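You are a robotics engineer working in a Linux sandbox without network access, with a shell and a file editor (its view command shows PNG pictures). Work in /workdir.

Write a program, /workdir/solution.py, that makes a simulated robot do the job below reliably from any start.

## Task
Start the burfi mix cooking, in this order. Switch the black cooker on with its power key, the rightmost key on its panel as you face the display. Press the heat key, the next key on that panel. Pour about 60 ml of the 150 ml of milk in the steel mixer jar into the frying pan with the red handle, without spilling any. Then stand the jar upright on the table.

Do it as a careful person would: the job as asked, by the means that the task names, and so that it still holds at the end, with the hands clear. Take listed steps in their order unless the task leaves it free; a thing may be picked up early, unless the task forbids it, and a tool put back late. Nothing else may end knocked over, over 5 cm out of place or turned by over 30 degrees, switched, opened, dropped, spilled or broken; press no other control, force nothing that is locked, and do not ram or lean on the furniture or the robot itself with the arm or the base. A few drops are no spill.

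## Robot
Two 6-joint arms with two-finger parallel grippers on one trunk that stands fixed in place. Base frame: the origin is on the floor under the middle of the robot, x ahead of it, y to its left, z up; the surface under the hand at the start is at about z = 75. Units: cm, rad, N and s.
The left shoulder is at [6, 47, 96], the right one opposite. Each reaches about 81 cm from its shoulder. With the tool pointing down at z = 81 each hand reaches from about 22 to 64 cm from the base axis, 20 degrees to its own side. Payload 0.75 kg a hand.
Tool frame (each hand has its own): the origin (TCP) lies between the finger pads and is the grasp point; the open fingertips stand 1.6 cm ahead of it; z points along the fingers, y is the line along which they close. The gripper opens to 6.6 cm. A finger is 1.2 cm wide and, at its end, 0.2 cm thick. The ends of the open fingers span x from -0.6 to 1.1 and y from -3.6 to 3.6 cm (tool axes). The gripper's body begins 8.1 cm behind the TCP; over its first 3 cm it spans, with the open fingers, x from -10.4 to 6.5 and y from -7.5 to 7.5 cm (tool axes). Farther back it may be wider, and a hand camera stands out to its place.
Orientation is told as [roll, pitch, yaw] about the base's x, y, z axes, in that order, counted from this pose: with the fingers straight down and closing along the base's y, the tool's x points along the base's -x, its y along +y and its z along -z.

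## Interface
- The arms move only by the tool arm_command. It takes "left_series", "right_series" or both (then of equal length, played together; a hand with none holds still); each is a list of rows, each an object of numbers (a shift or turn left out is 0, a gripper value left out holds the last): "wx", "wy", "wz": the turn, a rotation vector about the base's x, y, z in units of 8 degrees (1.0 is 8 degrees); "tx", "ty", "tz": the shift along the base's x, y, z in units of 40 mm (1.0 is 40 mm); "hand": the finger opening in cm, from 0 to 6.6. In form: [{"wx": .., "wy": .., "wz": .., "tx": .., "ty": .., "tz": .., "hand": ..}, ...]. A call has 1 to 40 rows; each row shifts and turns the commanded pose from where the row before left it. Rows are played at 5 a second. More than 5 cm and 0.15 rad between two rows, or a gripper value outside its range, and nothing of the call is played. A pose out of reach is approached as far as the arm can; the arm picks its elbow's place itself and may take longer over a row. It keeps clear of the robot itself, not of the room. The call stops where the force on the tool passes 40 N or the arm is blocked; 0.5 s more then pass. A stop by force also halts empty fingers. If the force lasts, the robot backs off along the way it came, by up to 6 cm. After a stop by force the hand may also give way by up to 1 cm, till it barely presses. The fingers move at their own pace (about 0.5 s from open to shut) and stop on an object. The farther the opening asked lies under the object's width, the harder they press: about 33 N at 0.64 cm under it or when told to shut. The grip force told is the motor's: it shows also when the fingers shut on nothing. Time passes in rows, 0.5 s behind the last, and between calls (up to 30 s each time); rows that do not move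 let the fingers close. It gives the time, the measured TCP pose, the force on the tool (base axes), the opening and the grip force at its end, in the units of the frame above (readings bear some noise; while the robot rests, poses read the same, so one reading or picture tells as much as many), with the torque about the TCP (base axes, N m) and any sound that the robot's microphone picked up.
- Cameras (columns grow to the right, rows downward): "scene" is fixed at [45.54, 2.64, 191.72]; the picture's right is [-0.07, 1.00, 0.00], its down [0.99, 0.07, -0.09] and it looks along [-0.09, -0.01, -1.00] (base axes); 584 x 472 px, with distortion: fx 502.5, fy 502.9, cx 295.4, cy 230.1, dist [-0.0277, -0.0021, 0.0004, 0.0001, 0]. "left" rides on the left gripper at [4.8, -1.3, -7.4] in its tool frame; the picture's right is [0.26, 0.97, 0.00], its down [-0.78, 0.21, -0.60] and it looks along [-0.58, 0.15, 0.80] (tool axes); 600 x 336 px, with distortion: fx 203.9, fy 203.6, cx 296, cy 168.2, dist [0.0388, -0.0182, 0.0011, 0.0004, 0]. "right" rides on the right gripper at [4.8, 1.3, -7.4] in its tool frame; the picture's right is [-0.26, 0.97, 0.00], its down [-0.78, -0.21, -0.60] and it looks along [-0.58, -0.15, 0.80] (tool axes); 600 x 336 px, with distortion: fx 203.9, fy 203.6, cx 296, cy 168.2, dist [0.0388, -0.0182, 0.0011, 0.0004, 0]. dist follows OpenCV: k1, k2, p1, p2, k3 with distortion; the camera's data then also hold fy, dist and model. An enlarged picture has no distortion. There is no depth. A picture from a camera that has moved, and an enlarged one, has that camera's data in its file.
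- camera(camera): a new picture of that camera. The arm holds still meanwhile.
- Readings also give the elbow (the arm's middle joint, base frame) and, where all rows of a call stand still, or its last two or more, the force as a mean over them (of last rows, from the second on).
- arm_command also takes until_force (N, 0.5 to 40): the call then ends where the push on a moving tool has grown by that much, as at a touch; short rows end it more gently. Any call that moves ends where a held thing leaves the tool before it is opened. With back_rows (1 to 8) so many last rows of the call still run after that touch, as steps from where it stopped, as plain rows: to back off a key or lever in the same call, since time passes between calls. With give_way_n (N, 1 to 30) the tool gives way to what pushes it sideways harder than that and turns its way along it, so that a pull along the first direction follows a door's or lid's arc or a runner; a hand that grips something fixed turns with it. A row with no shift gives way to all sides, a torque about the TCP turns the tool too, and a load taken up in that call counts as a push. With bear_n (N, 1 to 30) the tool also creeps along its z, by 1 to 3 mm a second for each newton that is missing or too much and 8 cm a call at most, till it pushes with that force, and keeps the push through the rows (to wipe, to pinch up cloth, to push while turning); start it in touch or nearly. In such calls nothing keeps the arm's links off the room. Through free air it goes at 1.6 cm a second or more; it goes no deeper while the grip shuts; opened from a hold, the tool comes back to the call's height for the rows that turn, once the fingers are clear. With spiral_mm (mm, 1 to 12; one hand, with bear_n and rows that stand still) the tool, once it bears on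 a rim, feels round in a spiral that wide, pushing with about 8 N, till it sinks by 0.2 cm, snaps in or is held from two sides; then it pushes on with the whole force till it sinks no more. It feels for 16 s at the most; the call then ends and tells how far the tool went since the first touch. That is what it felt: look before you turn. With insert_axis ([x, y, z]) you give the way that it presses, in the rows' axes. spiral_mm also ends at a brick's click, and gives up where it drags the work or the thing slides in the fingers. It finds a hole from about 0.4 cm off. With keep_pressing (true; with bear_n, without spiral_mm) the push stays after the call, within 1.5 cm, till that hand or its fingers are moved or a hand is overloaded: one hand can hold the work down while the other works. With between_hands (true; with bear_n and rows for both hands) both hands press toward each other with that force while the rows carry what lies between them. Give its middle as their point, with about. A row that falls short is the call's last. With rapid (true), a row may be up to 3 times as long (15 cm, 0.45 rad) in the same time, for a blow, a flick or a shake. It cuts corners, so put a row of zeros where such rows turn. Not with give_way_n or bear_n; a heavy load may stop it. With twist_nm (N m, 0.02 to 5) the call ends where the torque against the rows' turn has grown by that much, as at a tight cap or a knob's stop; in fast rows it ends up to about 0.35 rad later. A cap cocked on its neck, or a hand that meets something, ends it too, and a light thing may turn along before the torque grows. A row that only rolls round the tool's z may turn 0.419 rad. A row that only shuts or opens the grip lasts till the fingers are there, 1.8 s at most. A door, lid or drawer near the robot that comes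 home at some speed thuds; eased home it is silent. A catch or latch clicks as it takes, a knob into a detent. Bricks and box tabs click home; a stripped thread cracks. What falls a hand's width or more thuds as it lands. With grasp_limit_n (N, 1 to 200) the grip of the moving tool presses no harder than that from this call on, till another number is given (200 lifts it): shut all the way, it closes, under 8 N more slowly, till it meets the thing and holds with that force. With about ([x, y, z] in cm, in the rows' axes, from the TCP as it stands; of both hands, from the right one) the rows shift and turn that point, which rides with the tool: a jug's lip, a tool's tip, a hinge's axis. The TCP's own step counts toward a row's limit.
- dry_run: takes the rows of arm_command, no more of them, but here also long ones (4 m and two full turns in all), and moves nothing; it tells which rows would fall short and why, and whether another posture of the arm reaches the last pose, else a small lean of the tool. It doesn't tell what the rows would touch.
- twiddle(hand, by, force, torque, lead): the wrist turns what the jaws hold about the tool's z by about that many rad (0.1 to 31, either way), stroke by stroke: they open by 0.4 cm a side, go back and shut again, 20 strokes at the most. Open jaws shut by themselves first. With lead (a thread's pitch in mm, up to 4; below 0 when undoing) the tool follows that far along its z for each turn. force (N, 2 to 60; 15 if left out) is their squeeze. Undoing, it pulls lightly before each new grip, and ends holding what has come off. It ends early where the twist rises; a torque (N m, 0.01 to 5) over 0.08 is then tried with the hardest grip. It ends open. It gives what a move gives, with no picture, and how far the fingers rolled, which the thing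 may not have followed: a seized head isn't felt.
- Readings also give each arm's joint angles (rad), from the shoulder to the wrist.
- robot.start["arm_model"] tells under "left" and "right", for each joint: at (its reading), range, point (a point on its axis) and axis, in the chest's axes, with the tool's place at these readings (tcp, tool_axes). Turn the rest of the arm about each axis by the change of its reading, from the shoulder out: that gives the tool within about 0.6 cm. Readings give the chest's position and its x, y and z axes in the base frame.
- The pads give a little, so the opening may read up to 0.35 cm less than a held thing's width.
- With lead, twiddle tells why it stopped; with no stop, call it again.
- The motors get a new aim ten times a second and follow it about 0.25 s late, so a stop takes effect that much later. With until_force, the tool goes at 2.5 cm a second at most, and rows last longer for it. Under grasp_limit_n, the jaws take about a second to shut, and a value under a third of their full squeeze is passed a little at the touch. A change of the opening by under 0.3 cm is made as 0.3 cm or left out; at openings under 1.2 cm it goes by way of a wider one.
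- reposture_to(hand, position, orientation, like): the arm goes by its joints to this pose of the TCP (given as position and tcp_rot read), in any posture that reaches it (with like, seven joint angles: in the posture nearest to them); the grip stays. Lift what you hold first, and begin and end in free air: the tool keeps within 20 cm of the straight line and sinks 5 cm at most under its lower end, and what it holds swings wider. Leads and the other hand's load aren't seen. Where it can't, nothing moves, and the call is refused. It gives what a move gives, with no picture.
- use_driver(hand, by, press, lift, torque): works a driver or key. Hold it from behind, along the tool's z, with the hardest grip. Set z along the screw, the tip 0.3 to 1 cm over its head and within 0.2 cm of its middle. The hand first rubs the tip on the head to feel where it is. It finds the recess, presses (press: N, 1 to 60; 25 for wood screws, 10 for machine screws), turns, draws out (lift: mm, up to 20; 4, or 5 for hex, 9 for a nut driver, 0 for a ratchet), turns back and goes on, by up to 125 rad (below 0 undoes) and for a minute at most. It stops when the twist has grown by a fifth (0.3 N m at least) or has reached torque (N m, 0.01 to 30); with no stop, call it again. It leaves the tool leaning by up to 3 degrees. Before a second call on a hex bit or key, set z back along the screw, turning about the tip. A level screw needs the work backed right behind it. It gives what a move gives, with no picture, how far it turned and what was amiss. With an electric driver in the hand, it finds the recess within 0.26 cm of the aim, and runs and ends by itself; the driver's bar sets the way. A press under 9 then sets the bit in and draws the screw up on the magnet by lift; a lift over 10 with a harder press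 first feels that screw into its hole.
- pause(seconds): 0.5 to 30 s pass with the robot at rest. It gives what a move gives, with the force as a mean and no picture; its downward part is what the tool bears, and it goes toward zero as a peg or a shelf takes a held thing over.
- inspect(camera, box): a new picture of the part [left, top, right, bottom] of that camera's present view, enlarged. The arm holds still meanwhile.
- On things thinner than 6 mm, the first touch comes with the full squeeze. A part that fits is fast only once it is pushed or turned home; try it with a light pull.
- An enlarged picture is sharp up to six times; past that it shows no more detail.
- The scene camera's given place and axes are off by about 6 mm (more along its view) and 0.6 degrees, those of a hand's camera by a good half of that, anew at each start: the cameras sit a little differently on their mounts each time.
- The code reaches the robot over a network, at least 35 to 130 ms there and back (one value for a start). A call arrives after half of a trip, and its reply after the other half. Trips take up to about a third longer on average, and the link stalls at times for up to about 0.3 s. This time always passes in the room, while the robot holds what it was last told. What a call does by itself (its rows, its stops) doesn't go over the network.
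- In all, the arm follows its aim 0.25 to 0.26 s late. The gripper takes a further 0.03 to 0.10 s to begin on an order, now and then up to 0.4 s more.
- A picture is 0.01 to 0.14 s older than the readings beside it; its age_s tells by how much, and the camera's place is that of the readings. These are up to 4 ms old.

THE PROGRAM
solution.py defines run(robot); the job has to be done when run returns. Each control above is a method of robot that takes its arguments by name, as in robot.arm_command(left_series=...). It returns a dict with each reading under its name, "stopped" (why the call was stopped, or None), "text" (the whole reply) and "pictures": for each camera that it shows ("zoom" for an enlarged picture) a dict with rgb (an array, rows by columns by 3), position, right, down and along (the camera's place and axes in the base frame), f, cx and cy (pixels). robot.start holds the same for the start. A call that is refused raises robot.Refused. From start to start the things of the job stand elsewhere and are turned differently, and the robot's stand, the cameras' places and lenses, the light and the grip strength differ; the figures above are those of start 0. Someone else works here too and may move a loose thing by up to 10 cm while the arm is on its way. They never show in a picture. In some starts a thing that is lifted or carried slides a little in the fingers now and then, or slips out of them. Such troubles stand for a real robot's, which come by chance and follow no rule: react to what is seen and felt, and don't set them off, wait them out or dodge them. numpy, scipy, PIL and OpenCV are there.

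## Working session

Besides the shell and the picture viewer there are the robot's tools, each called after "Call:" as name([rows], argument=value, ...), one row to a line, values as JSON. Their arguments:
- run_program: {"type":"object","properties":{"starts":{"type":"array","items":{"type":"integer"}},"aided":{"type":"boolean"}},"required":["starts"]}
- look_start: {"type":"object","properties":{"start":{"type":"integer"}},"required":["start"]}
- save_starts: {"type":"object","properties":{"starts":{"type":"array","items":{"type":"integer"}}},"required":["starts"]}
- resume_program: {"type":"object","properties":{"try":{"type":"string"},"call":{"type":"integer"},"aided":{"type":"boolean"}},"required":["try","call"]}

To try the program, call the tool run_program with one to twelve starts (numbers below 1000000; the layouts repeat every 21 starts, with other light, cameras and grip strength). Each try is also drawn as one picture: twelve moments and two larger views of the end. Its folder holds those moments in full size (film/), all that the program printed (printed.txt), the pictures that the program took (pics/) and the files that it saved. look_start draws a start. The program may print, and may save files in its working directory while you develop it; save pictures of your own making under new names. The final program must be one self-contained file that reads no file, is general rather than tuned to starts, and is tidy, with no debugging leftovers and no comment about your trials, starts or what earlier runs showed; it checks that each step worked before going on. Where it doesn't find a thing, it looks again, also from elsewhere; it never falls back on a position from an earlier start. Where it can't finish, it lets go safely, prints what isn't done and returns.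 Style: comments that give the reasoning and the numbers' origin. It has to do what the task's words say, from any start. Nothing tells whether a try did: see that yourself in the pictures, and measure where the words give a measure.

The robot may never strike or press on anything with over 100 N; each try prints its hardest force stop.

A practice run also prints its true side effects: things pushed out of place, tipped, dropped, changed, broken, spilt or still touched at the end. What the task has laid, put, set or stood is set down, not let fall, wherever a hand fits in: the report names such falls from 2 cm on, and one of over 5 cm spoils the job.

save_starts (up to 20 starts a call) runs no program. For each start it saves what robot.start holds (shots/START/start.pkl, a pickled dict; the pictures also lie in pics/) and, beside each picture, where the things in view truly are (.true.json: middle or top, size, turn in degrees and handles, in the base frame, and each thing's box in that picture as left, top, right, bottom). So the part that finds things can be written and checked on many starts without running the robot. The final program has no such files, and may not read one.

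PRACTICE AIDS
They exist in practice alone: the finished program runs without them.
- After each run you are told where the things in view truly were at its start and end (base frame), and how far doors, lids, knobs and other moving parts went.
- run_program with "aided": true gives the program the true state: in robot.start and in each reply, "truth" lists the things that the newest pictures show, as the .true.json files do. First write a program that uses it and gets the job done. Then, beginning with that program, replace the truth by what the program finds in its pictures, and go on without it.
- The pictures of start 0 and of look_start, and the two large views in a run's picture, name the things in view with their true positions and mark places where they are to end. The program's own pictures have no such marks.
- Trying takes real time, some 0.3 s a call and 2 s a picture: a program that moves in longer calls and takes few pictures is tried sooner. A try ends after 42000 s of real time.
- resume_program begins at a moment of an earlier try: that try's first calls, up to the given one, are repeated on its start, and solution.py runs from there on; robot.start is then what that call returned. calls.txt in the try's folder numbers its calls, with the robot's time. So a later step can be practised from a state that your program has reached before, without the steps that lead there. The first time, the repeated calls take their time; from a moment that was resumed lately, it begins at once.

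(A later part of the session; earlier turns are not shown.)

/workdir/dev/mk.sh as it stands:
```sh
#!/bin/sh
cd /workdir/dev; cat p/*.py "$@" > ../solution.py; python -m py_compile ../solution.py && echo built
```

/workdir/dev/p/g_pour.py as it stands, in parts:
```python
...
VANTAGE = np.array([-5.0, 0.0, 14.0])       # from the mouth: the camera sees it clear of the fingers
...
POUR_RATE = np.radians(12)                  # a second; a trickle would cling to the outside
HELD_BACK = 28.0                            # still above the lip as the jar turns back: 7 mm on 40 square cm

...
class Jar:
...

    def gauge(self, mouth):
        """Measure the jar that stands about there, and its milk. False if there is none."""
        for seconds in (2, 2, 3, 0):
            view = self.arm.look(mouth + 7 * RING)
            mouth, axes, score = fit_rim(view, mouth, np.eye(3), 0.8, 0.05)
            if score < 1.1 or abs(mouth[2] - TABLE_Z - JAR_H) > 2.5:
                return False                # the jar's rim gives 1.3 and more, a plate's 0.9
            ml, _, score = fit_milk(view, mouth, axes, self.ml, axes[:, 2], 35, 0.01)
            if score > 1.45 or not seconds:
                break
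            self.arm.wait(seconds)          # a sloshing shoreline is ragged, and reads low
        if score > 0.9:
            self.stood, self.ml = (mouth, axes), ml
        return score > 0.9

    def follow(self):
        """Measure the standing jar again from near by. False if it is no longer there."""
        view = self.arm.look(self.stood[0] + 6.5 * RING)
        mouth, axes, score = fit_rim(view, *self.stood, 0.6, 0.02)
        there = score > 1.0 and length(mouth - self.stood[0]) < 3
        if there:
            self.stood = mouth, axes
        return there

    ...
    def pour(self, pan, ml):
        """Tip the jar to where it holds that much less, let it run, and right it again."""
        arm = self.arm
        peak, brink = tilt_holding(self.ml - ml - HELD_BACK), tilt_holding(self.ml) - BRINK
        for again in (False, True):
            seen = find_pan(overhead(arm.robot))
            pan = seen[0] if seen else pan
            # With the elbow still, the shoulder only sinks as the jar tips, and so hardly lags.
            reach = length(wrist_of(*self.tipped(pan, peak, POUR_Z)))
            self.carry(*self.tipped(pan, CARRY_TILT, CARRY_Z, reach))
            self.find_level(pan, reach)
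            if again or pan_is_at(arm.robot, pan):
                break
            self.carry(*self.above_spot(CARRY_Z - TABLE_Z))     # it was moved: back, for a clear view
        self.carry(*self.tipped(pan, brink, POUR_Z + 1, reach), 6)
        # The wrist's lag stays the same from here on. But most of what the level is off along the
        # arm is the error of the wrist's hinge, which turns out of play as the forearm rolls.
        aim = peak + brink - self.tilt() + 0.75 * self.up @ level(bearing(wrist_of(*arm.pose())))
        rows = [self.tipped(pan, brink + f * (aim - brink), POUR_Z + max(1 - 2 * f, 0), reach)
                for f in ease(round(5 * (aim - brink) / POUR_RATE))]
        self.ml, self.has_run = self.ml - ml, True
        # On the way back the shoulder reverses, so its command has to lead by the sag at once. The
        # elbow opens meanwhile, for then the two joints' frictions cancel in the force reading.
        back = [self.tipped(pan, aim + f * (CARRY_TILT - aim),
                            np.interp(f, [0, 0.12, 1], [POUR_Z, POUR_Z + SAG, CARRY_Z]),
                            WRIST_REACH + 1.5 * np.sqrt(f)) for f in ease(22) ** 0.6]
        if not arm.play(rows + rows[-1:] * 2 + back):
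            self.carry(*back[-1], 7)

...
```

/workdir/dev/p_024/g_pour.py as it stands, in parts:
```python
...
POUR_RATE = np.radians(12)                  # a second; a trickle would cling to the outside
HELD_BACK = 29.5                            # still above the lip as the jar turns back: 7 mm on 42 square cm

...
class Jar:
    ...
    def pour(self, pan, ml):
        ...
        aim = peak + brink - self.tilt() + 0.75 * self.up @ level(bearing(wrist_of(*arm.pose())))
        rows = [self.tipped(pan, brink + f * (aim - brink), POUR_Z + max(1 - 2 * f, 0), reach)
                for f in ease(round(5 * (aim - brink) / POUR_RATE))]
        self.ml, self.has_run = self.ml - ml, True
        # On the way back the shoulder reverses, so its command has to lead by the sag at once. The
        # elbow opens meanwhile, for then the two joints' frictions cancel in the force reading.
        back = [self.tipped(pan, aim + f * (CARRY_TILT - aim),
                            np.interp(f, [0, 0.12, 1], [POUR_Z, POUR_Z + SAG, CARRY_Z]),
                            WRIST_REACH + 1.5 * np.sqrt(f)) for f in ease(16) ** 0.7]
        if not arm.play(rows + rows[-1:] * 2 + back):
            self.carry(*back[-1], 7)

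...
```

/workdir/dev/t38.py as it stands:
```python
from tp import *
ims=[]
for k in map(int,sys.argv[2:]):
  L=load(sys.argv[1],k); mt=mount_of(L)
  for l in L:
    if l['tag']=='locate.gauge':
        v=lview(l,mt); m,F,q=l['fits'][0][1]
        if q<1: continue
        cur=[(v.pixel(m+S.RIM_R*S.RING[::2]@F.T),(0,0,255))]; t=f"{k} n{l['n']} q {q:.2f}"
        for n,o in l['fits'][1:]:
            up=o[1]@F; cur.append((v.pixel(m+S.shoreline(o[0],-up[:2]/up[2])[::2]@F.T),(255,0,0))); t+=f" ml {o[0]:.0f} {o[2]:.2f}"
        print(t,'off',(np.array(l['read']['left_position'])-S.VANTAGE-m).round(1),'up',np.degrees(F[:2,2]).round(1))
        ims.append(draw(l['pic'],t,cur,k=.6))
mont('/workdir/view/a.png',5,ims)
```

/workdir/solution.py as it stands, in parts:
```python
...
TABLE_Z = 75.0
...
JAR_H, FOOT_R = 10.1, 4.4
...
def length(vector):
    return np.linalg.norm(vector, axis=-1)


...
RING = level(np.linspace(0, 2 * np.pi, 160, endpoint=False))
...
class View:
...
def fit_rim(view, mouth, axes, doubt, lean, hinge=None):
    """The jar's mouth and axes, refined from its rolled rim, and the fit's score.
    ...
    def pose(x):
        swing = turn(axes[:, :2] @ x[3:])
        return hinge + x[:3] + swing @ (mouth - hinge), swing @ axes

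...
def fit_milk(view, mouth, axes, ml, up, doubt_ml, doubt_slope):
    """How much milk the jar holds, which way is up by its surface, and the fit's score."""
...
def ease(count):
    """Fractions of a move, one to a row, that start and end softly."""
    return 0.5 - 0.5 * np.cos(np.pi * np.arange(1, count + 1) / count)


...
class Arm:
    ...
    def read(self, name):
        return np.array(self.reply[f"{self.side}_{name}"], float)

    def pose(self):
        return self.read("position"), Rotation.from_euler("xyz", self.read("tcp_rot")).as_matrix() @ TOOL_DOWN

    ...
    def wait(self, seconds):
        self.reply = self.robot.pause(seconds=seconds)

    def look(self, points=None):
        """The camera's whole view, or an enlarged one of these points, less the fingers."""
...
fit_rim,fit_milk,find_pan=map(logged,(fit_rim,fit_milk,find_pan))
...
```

View /workdir/view/a.png

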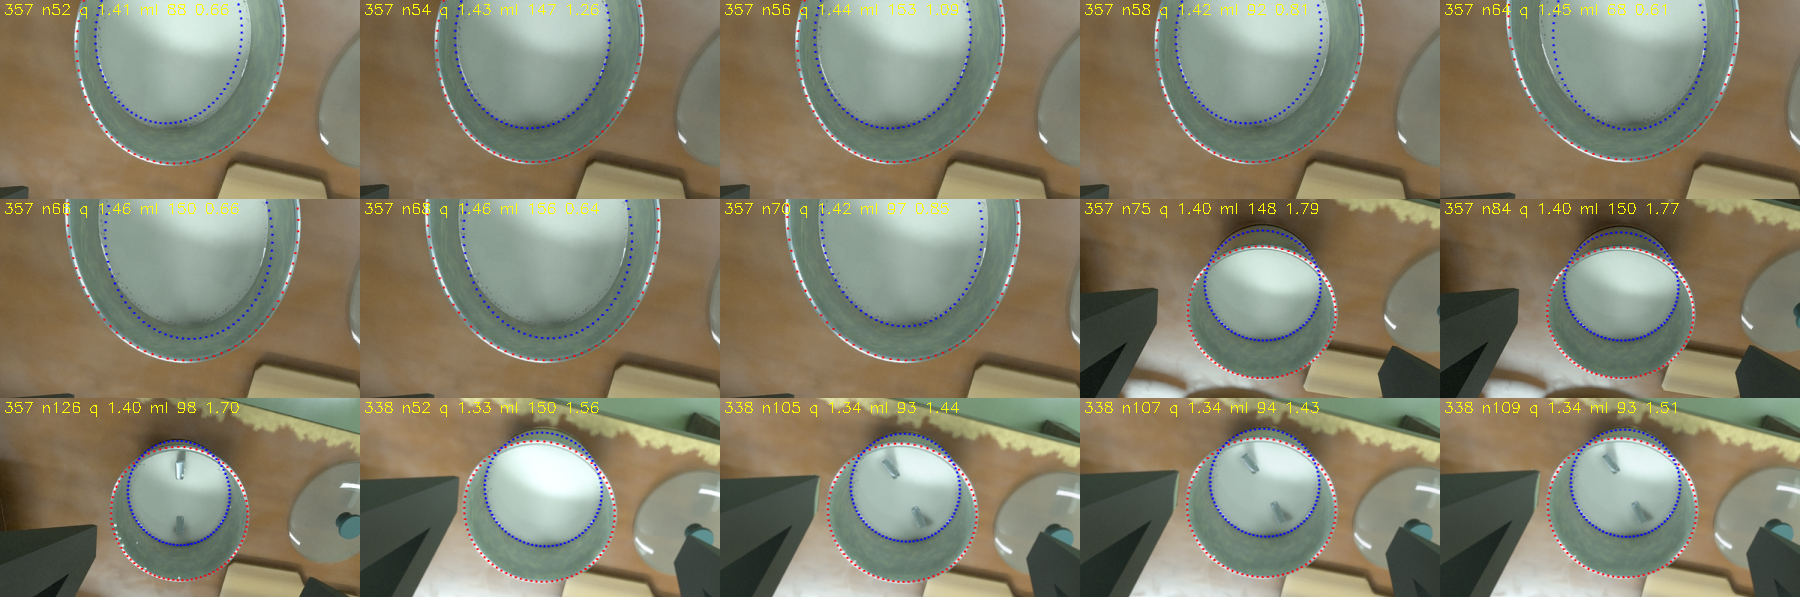

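```bash
cd /workdir/dev && python - <<'E'
s=open('p/g_pour.py').read()
s=s.replace("HELD_BACK = 28.0 ","HELD_BACK = 29.0 ").replace("7 mm on 40 square cm","7 mm on 42 square cm")
s=s.replace("for f in ease(22) ** 0.6]","for f in ease(16) ** 0.7]")
a=s.index("    def gauge(self, mouth):"); b=s.index("    def follow(self):")
s=s[:a]+'''    def gauge(self, mouth):
        """Measure the jar that stands about there, and its milk. False if none is well in view."""
        for seconds in (2, 2, 3, 0):
            view = self.arm.look(mouth + 7 * RING)
            mouth, axes, score = fit_rim(view, mouth, np.eye(3), 0.8, 0.05)
            aside = length(mouth + VANTAGE - self.arm.pose()[0])
            if score < 1.1 or aside > 5.5 or abs(mouth[2] - TABLE_Z - JAR_H) > 2.5:
                return False                # the jar's rim scores 1.3 and more, a plate's 0.9
            ml, _, score = fit_milk(view, mouth, axes, self.ml, axes[:, 2], 35, 0.01)
            if score > 1.45 or not seconds:
                break
            self.arm.wait(seconds)          # a sloshing shoreline is ragged, and reads low
        if score > 1.15:
            self.stood, self.ml = (mouth, axes), ml
        return score > 1.15

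'''+s[b:]
open('p/g_pour.py','w').write(s)
E
./mk.sh; cp ../solution.py final_a.py; wc ../solution.py; awk 'length>120' ../solution.py; grep -n -i -E "open\(|pickle|trial|start [0-9]|run [0-9]|earlier|debug" ../solution.py; sed -n '/^# -* jar$/,$p' ../solution.py | sed -n '105,235p'
```

```text
built
  953  6012 44796 ../solution.py
            if not self.follow():
                break
            place, _ = arm.corrected(self.stood[0] - axes @ TAKEN_MOUTH + height * UP, axes)
            if not arm.play(arm.path(place, axes, 5)):
                break
        else:
            # Shut slowly: a knock on the wall sets the milk sloshing.
            arm.grip(*np.arange(6.0, 1.0, -0.35), 0, 0, 0, 0)
            if 0.1 < arm.read("width") < 1.0:
                place, self.taken = arm.pose()
                self.mouth, self.axes = (self.stood[0] - place) @ self.taken, self.taken.T @ self.stood[1]
                self.up = self.stood[1][:, 2]
                self.carry(arm.aim[0] + (CARRY_Z - TABLE_Z) * UP, arm.aim[1], 8)
                self.check_hold()
                return True
        self.let_go()
        return False

    def let_go(self):
        arm = self.arm
        arm.grip(*np.linspace(np.clip(arm.read("width"), 1.2, 6.6), 6.6, 7))
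        self.taken = None
        arm.move(arm.aim[0] + 8 * UP, arm.aim[1], 8)

    # In the hand.

    def check_hold(self):
        """Measure how the jar sits in the fingers, for it may slide and turn about the pinch."""
        place, axes = self.arm.pose()
        if self.arm.read("width") < 0.1:
            raise Slipped("the jar slipped out of the fingers")
        mouth, frame = place + axes @ self.mouth, axes @ self.axes
        view = self.arm.look(mouth + 5.2 * RING @ frame.T)
        fits = [fit_rim(view, mouth, frame, doubt, lean, hinge=place + axes @ PINCH)
                for doubt, lean in ((0.2, 0.03), (0.5, 0.1))]
        mouth, frame, _ = max(fits, key=lambda fit: fit[2])
        self.mouth, self.axes = (mouth - place) @ axes, axes.T @ frame
        return view, mouth, frame

    def tilt(self):
        return float(np.arccos(self.up @ self.arm.pose()[1] @ self.axes[:, 2]))

    def tipped(self, pan, tilt, height, reach=WRIST_REACH):
        """The command that tips the jar over the pan, or as near to it as the wrist's reach allows.

        The wrist lies beyond the mouth, so the mouth points to the shoulder's side, and the more
        toward it the more room the last joint gains by the tilt. The foot stays 8 cm behind the
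        pan's middle: the stream falls in the middle, and what runs down the outside drips within
        the pan too.
        """
        way = bearing(SHOULDER - pan) - np.radians(64) + 0.35 * tilt
        frame = turn(np.cross(UP, self.up)) @ turn(way * UP) @ turn([0, tilt, 0]) @ turn(-bearing(LIP) * UP)
        axes = frame @ self.axes.T
        # The standing jar showed the readings' error in height; the pan is twice as far out.
        height += 2 * np.clip(self.stood[0][2] - JAR_H - TABLE_Z, -0.7, 1.3) - 0.5
        foot = np.r_[pan[:2], height] - 8.0 * level(way)
        place = foot - frame @ (FOOT_R * LIP - JAR_H * UP) - axes @ self.mouth
        out = wrist_of(place, axes)
        beyond = length(out[:2]) - np.sqrt(reach ** 2 - out[2] ** 2)
        return place - max(beyond, 0) * level(bearing(out)), axes

    def carry(self, place, axes, speed=9):
        self.arm.move(place, axes, speed, pivot=self.mouth - JAR_H / 2 * self.axes[:, 2])

    def find_level(self, pan, reach):
        """The readings are degrees off, so take the level from the milk, once it lies still."""
        for tilt in GAUGE_TILTS:
            self.carry(*self.tipped(pan, tilt, GAUGE_Z, reach))
            self.arm.wait(2)
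            _, self.up, score = fit_milk(*self.check_hold(), self.ml, self.up, 1, 0.06)
            if score > 1.35:                # a still shoreline gives 1.4 and more
                return

    def pour(self, pan, ml):
        """Tip the jar to where it holds that much less, let it run, and right it again."""
        arm = self.arm
        peak, brink = tilt_holding(self.ml - ml - HELD_BACK), tilt_holding(self.ml) - BRINK
        for again in (False, True):
            seen = find_pan(overhead(arm.robot))
            pan = seen[0] if seen else pan
            # With the elbow still, the shoulder only sinks as the jar tips, and so hardly lags.
            reach = length(wrist_of(*self.tipped(pan, peak, POUR_Z)))
            self.carry(*self.tipped(pan, CARRY_TILT, CARRY_Z, reach))
            self.find_level(pan, reach)
            if again or pan_is_at(arm.robot, pan):
                break
            self.carry(*self.above_spot(CARRY_Z - TABLE_Z))     # it was moved: back, for a clear view
        self.carry(*self.tipped(pan, brink, POUR_Z + 1, reach), 6)
        # The wrist's lag stays the same from here on. But most of what the level is off along the
        # arm is the error of the wrist's hinge, which turns out of play as the forearm rolls.
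        aim = peak + brink - self.tilt() + 0.75 * self.up @ level(bearing(wrist_of(*arm.pose())))
        rows = [self.tipped(pan, brink + f * (aim - brink), POUR_Z + max(1 - 2 * f, 0), reach)
                for f in ease(round(5 * (aim - brink) / POUR_RATE))]
        self.ml, self.has_run = self.ml - ml, True
        # On the way back the shoulder reverses, so its command has to lead by the sag at once. The
        # elbow opens meanwhile, for then the two joints' frictions cancel in the force reading.
        back = [self.tipped(pan, aim + f * (CARRY_TILT - aim),
                            np.interp(f, [0, 0.12, 1], [POUR_Z, POUR_Z + SAG, CARRY_Z]),
                            WRIST_REACH + 1.5 * np.sqrt(f)) for f in ease(16) ** 0.7]
        if not arm.play(rows + rows[-1:] * 2 + back):
            self.carry(*back[-1], 7)

    def above_spot(self, height):
        """The tool's pose with the jar upright, that high over where it stood."""
        axes = turn(np.cross(self.taken @ self.axes[:, 2], self.stood[1][:, 2])) @ self.taken
        return self.stood[0] - axes @ self.mouth + height * UP, axes

    def stand(self):
        """Set the jar down where it stood and open the fingers once the table bears it."""
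        arm = self.arm
        self.carry(*self.above_spot(CARRY_Z - TABLE_Z), 14)
        self.check_hold()
        self.carry(*self.above_spot(4), 12)
        self.carry(*arm.corrected(*self.above_spot(1.5)), 5)
        free_lag, free_force = arm.pose()[0][2] - arm.aim[0][2], arm.read("force")[2]
        for _ in range(10):
            arm.play([(arm.aim[0] - 0.5 * UP, arm.aim[1])])
            if arm.pose()[0][2] - arm.aim[0][2] - free_lag > 0.75 or arm.read("force")[2] - free_force > 8:
                break
        self.let_go()


# --------------------------------------------------------------------------------------- job

def add_milk(jar, pan):
    """Pour, stand the jar and gauge it on the table; again while too little has run out."""
    poured = extra = 0.0
    jar.locate()
    for _ in range(6):
        before = jar.ml
        if before < POUR_ML - poured + 10:
```

```bash
cd /workdir/dev && sed -i 's/aside = length(mouth + VANTAGE - self.arm.pose()\[0\])/aside = length(mouth + VANTAGE - self.arm.aim[0])/' p/g_pour.py && ./mk.sh && cp ../solution.py final_a.py && python t38.py 026 336 378 | cut -c1-90;  python t38.py 025 315 | cut -c1-90
```

```text
built
336 n52 q 1.42 ml 147 2.00 off [-0.5 -0.4  0.1] up [4.2 1.9]
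336 n61 q 1.42 ml 149 2.00 off [-0.5  0.2  0.4] up [4.5 1.7]
336 n103 q 1.46 ml 95 1.84 off [2.6 0.5 0.7] up [4.6 2.7]
378 n72 q 1.31 ml 152 1.46 off [-0.5 -1.6  0.2] up [4.9 2.5]
378 n81 q 1.31 ml 151 1.43 off [-0.3 -0.4  0.2] up [4.7 2.4]
378 n83 q 1.33 ml 150 1.50 off [-0.3 -0.4  0.2] up [4.6 2.2]
378 n125 q 1.29 ml 116 1.47 off [2.5 0.5 0.9] up [4.7 2.9]
378 n167 q 1.29 ml 92 1.45 off [2.2 0.7 1.1] up [4.6 2.8]
378 n169 q 1.31 ml 90 1.49 off [2.2 0.7 1.2] up [4.5 2.6]
315 n85 q 1.42 ml 147 1.86 off [-1.4  0.3  0.1] up [4.1 1.7]
315 n98 q 1.43 ml 148 1.88 off [ 0.9 -1.3 -0. ] up [4.6 2. ]
315 n140 q 1.44 ml 88 1.77 off [2.8 0.2 0.8] up [4.5 2.7]
```

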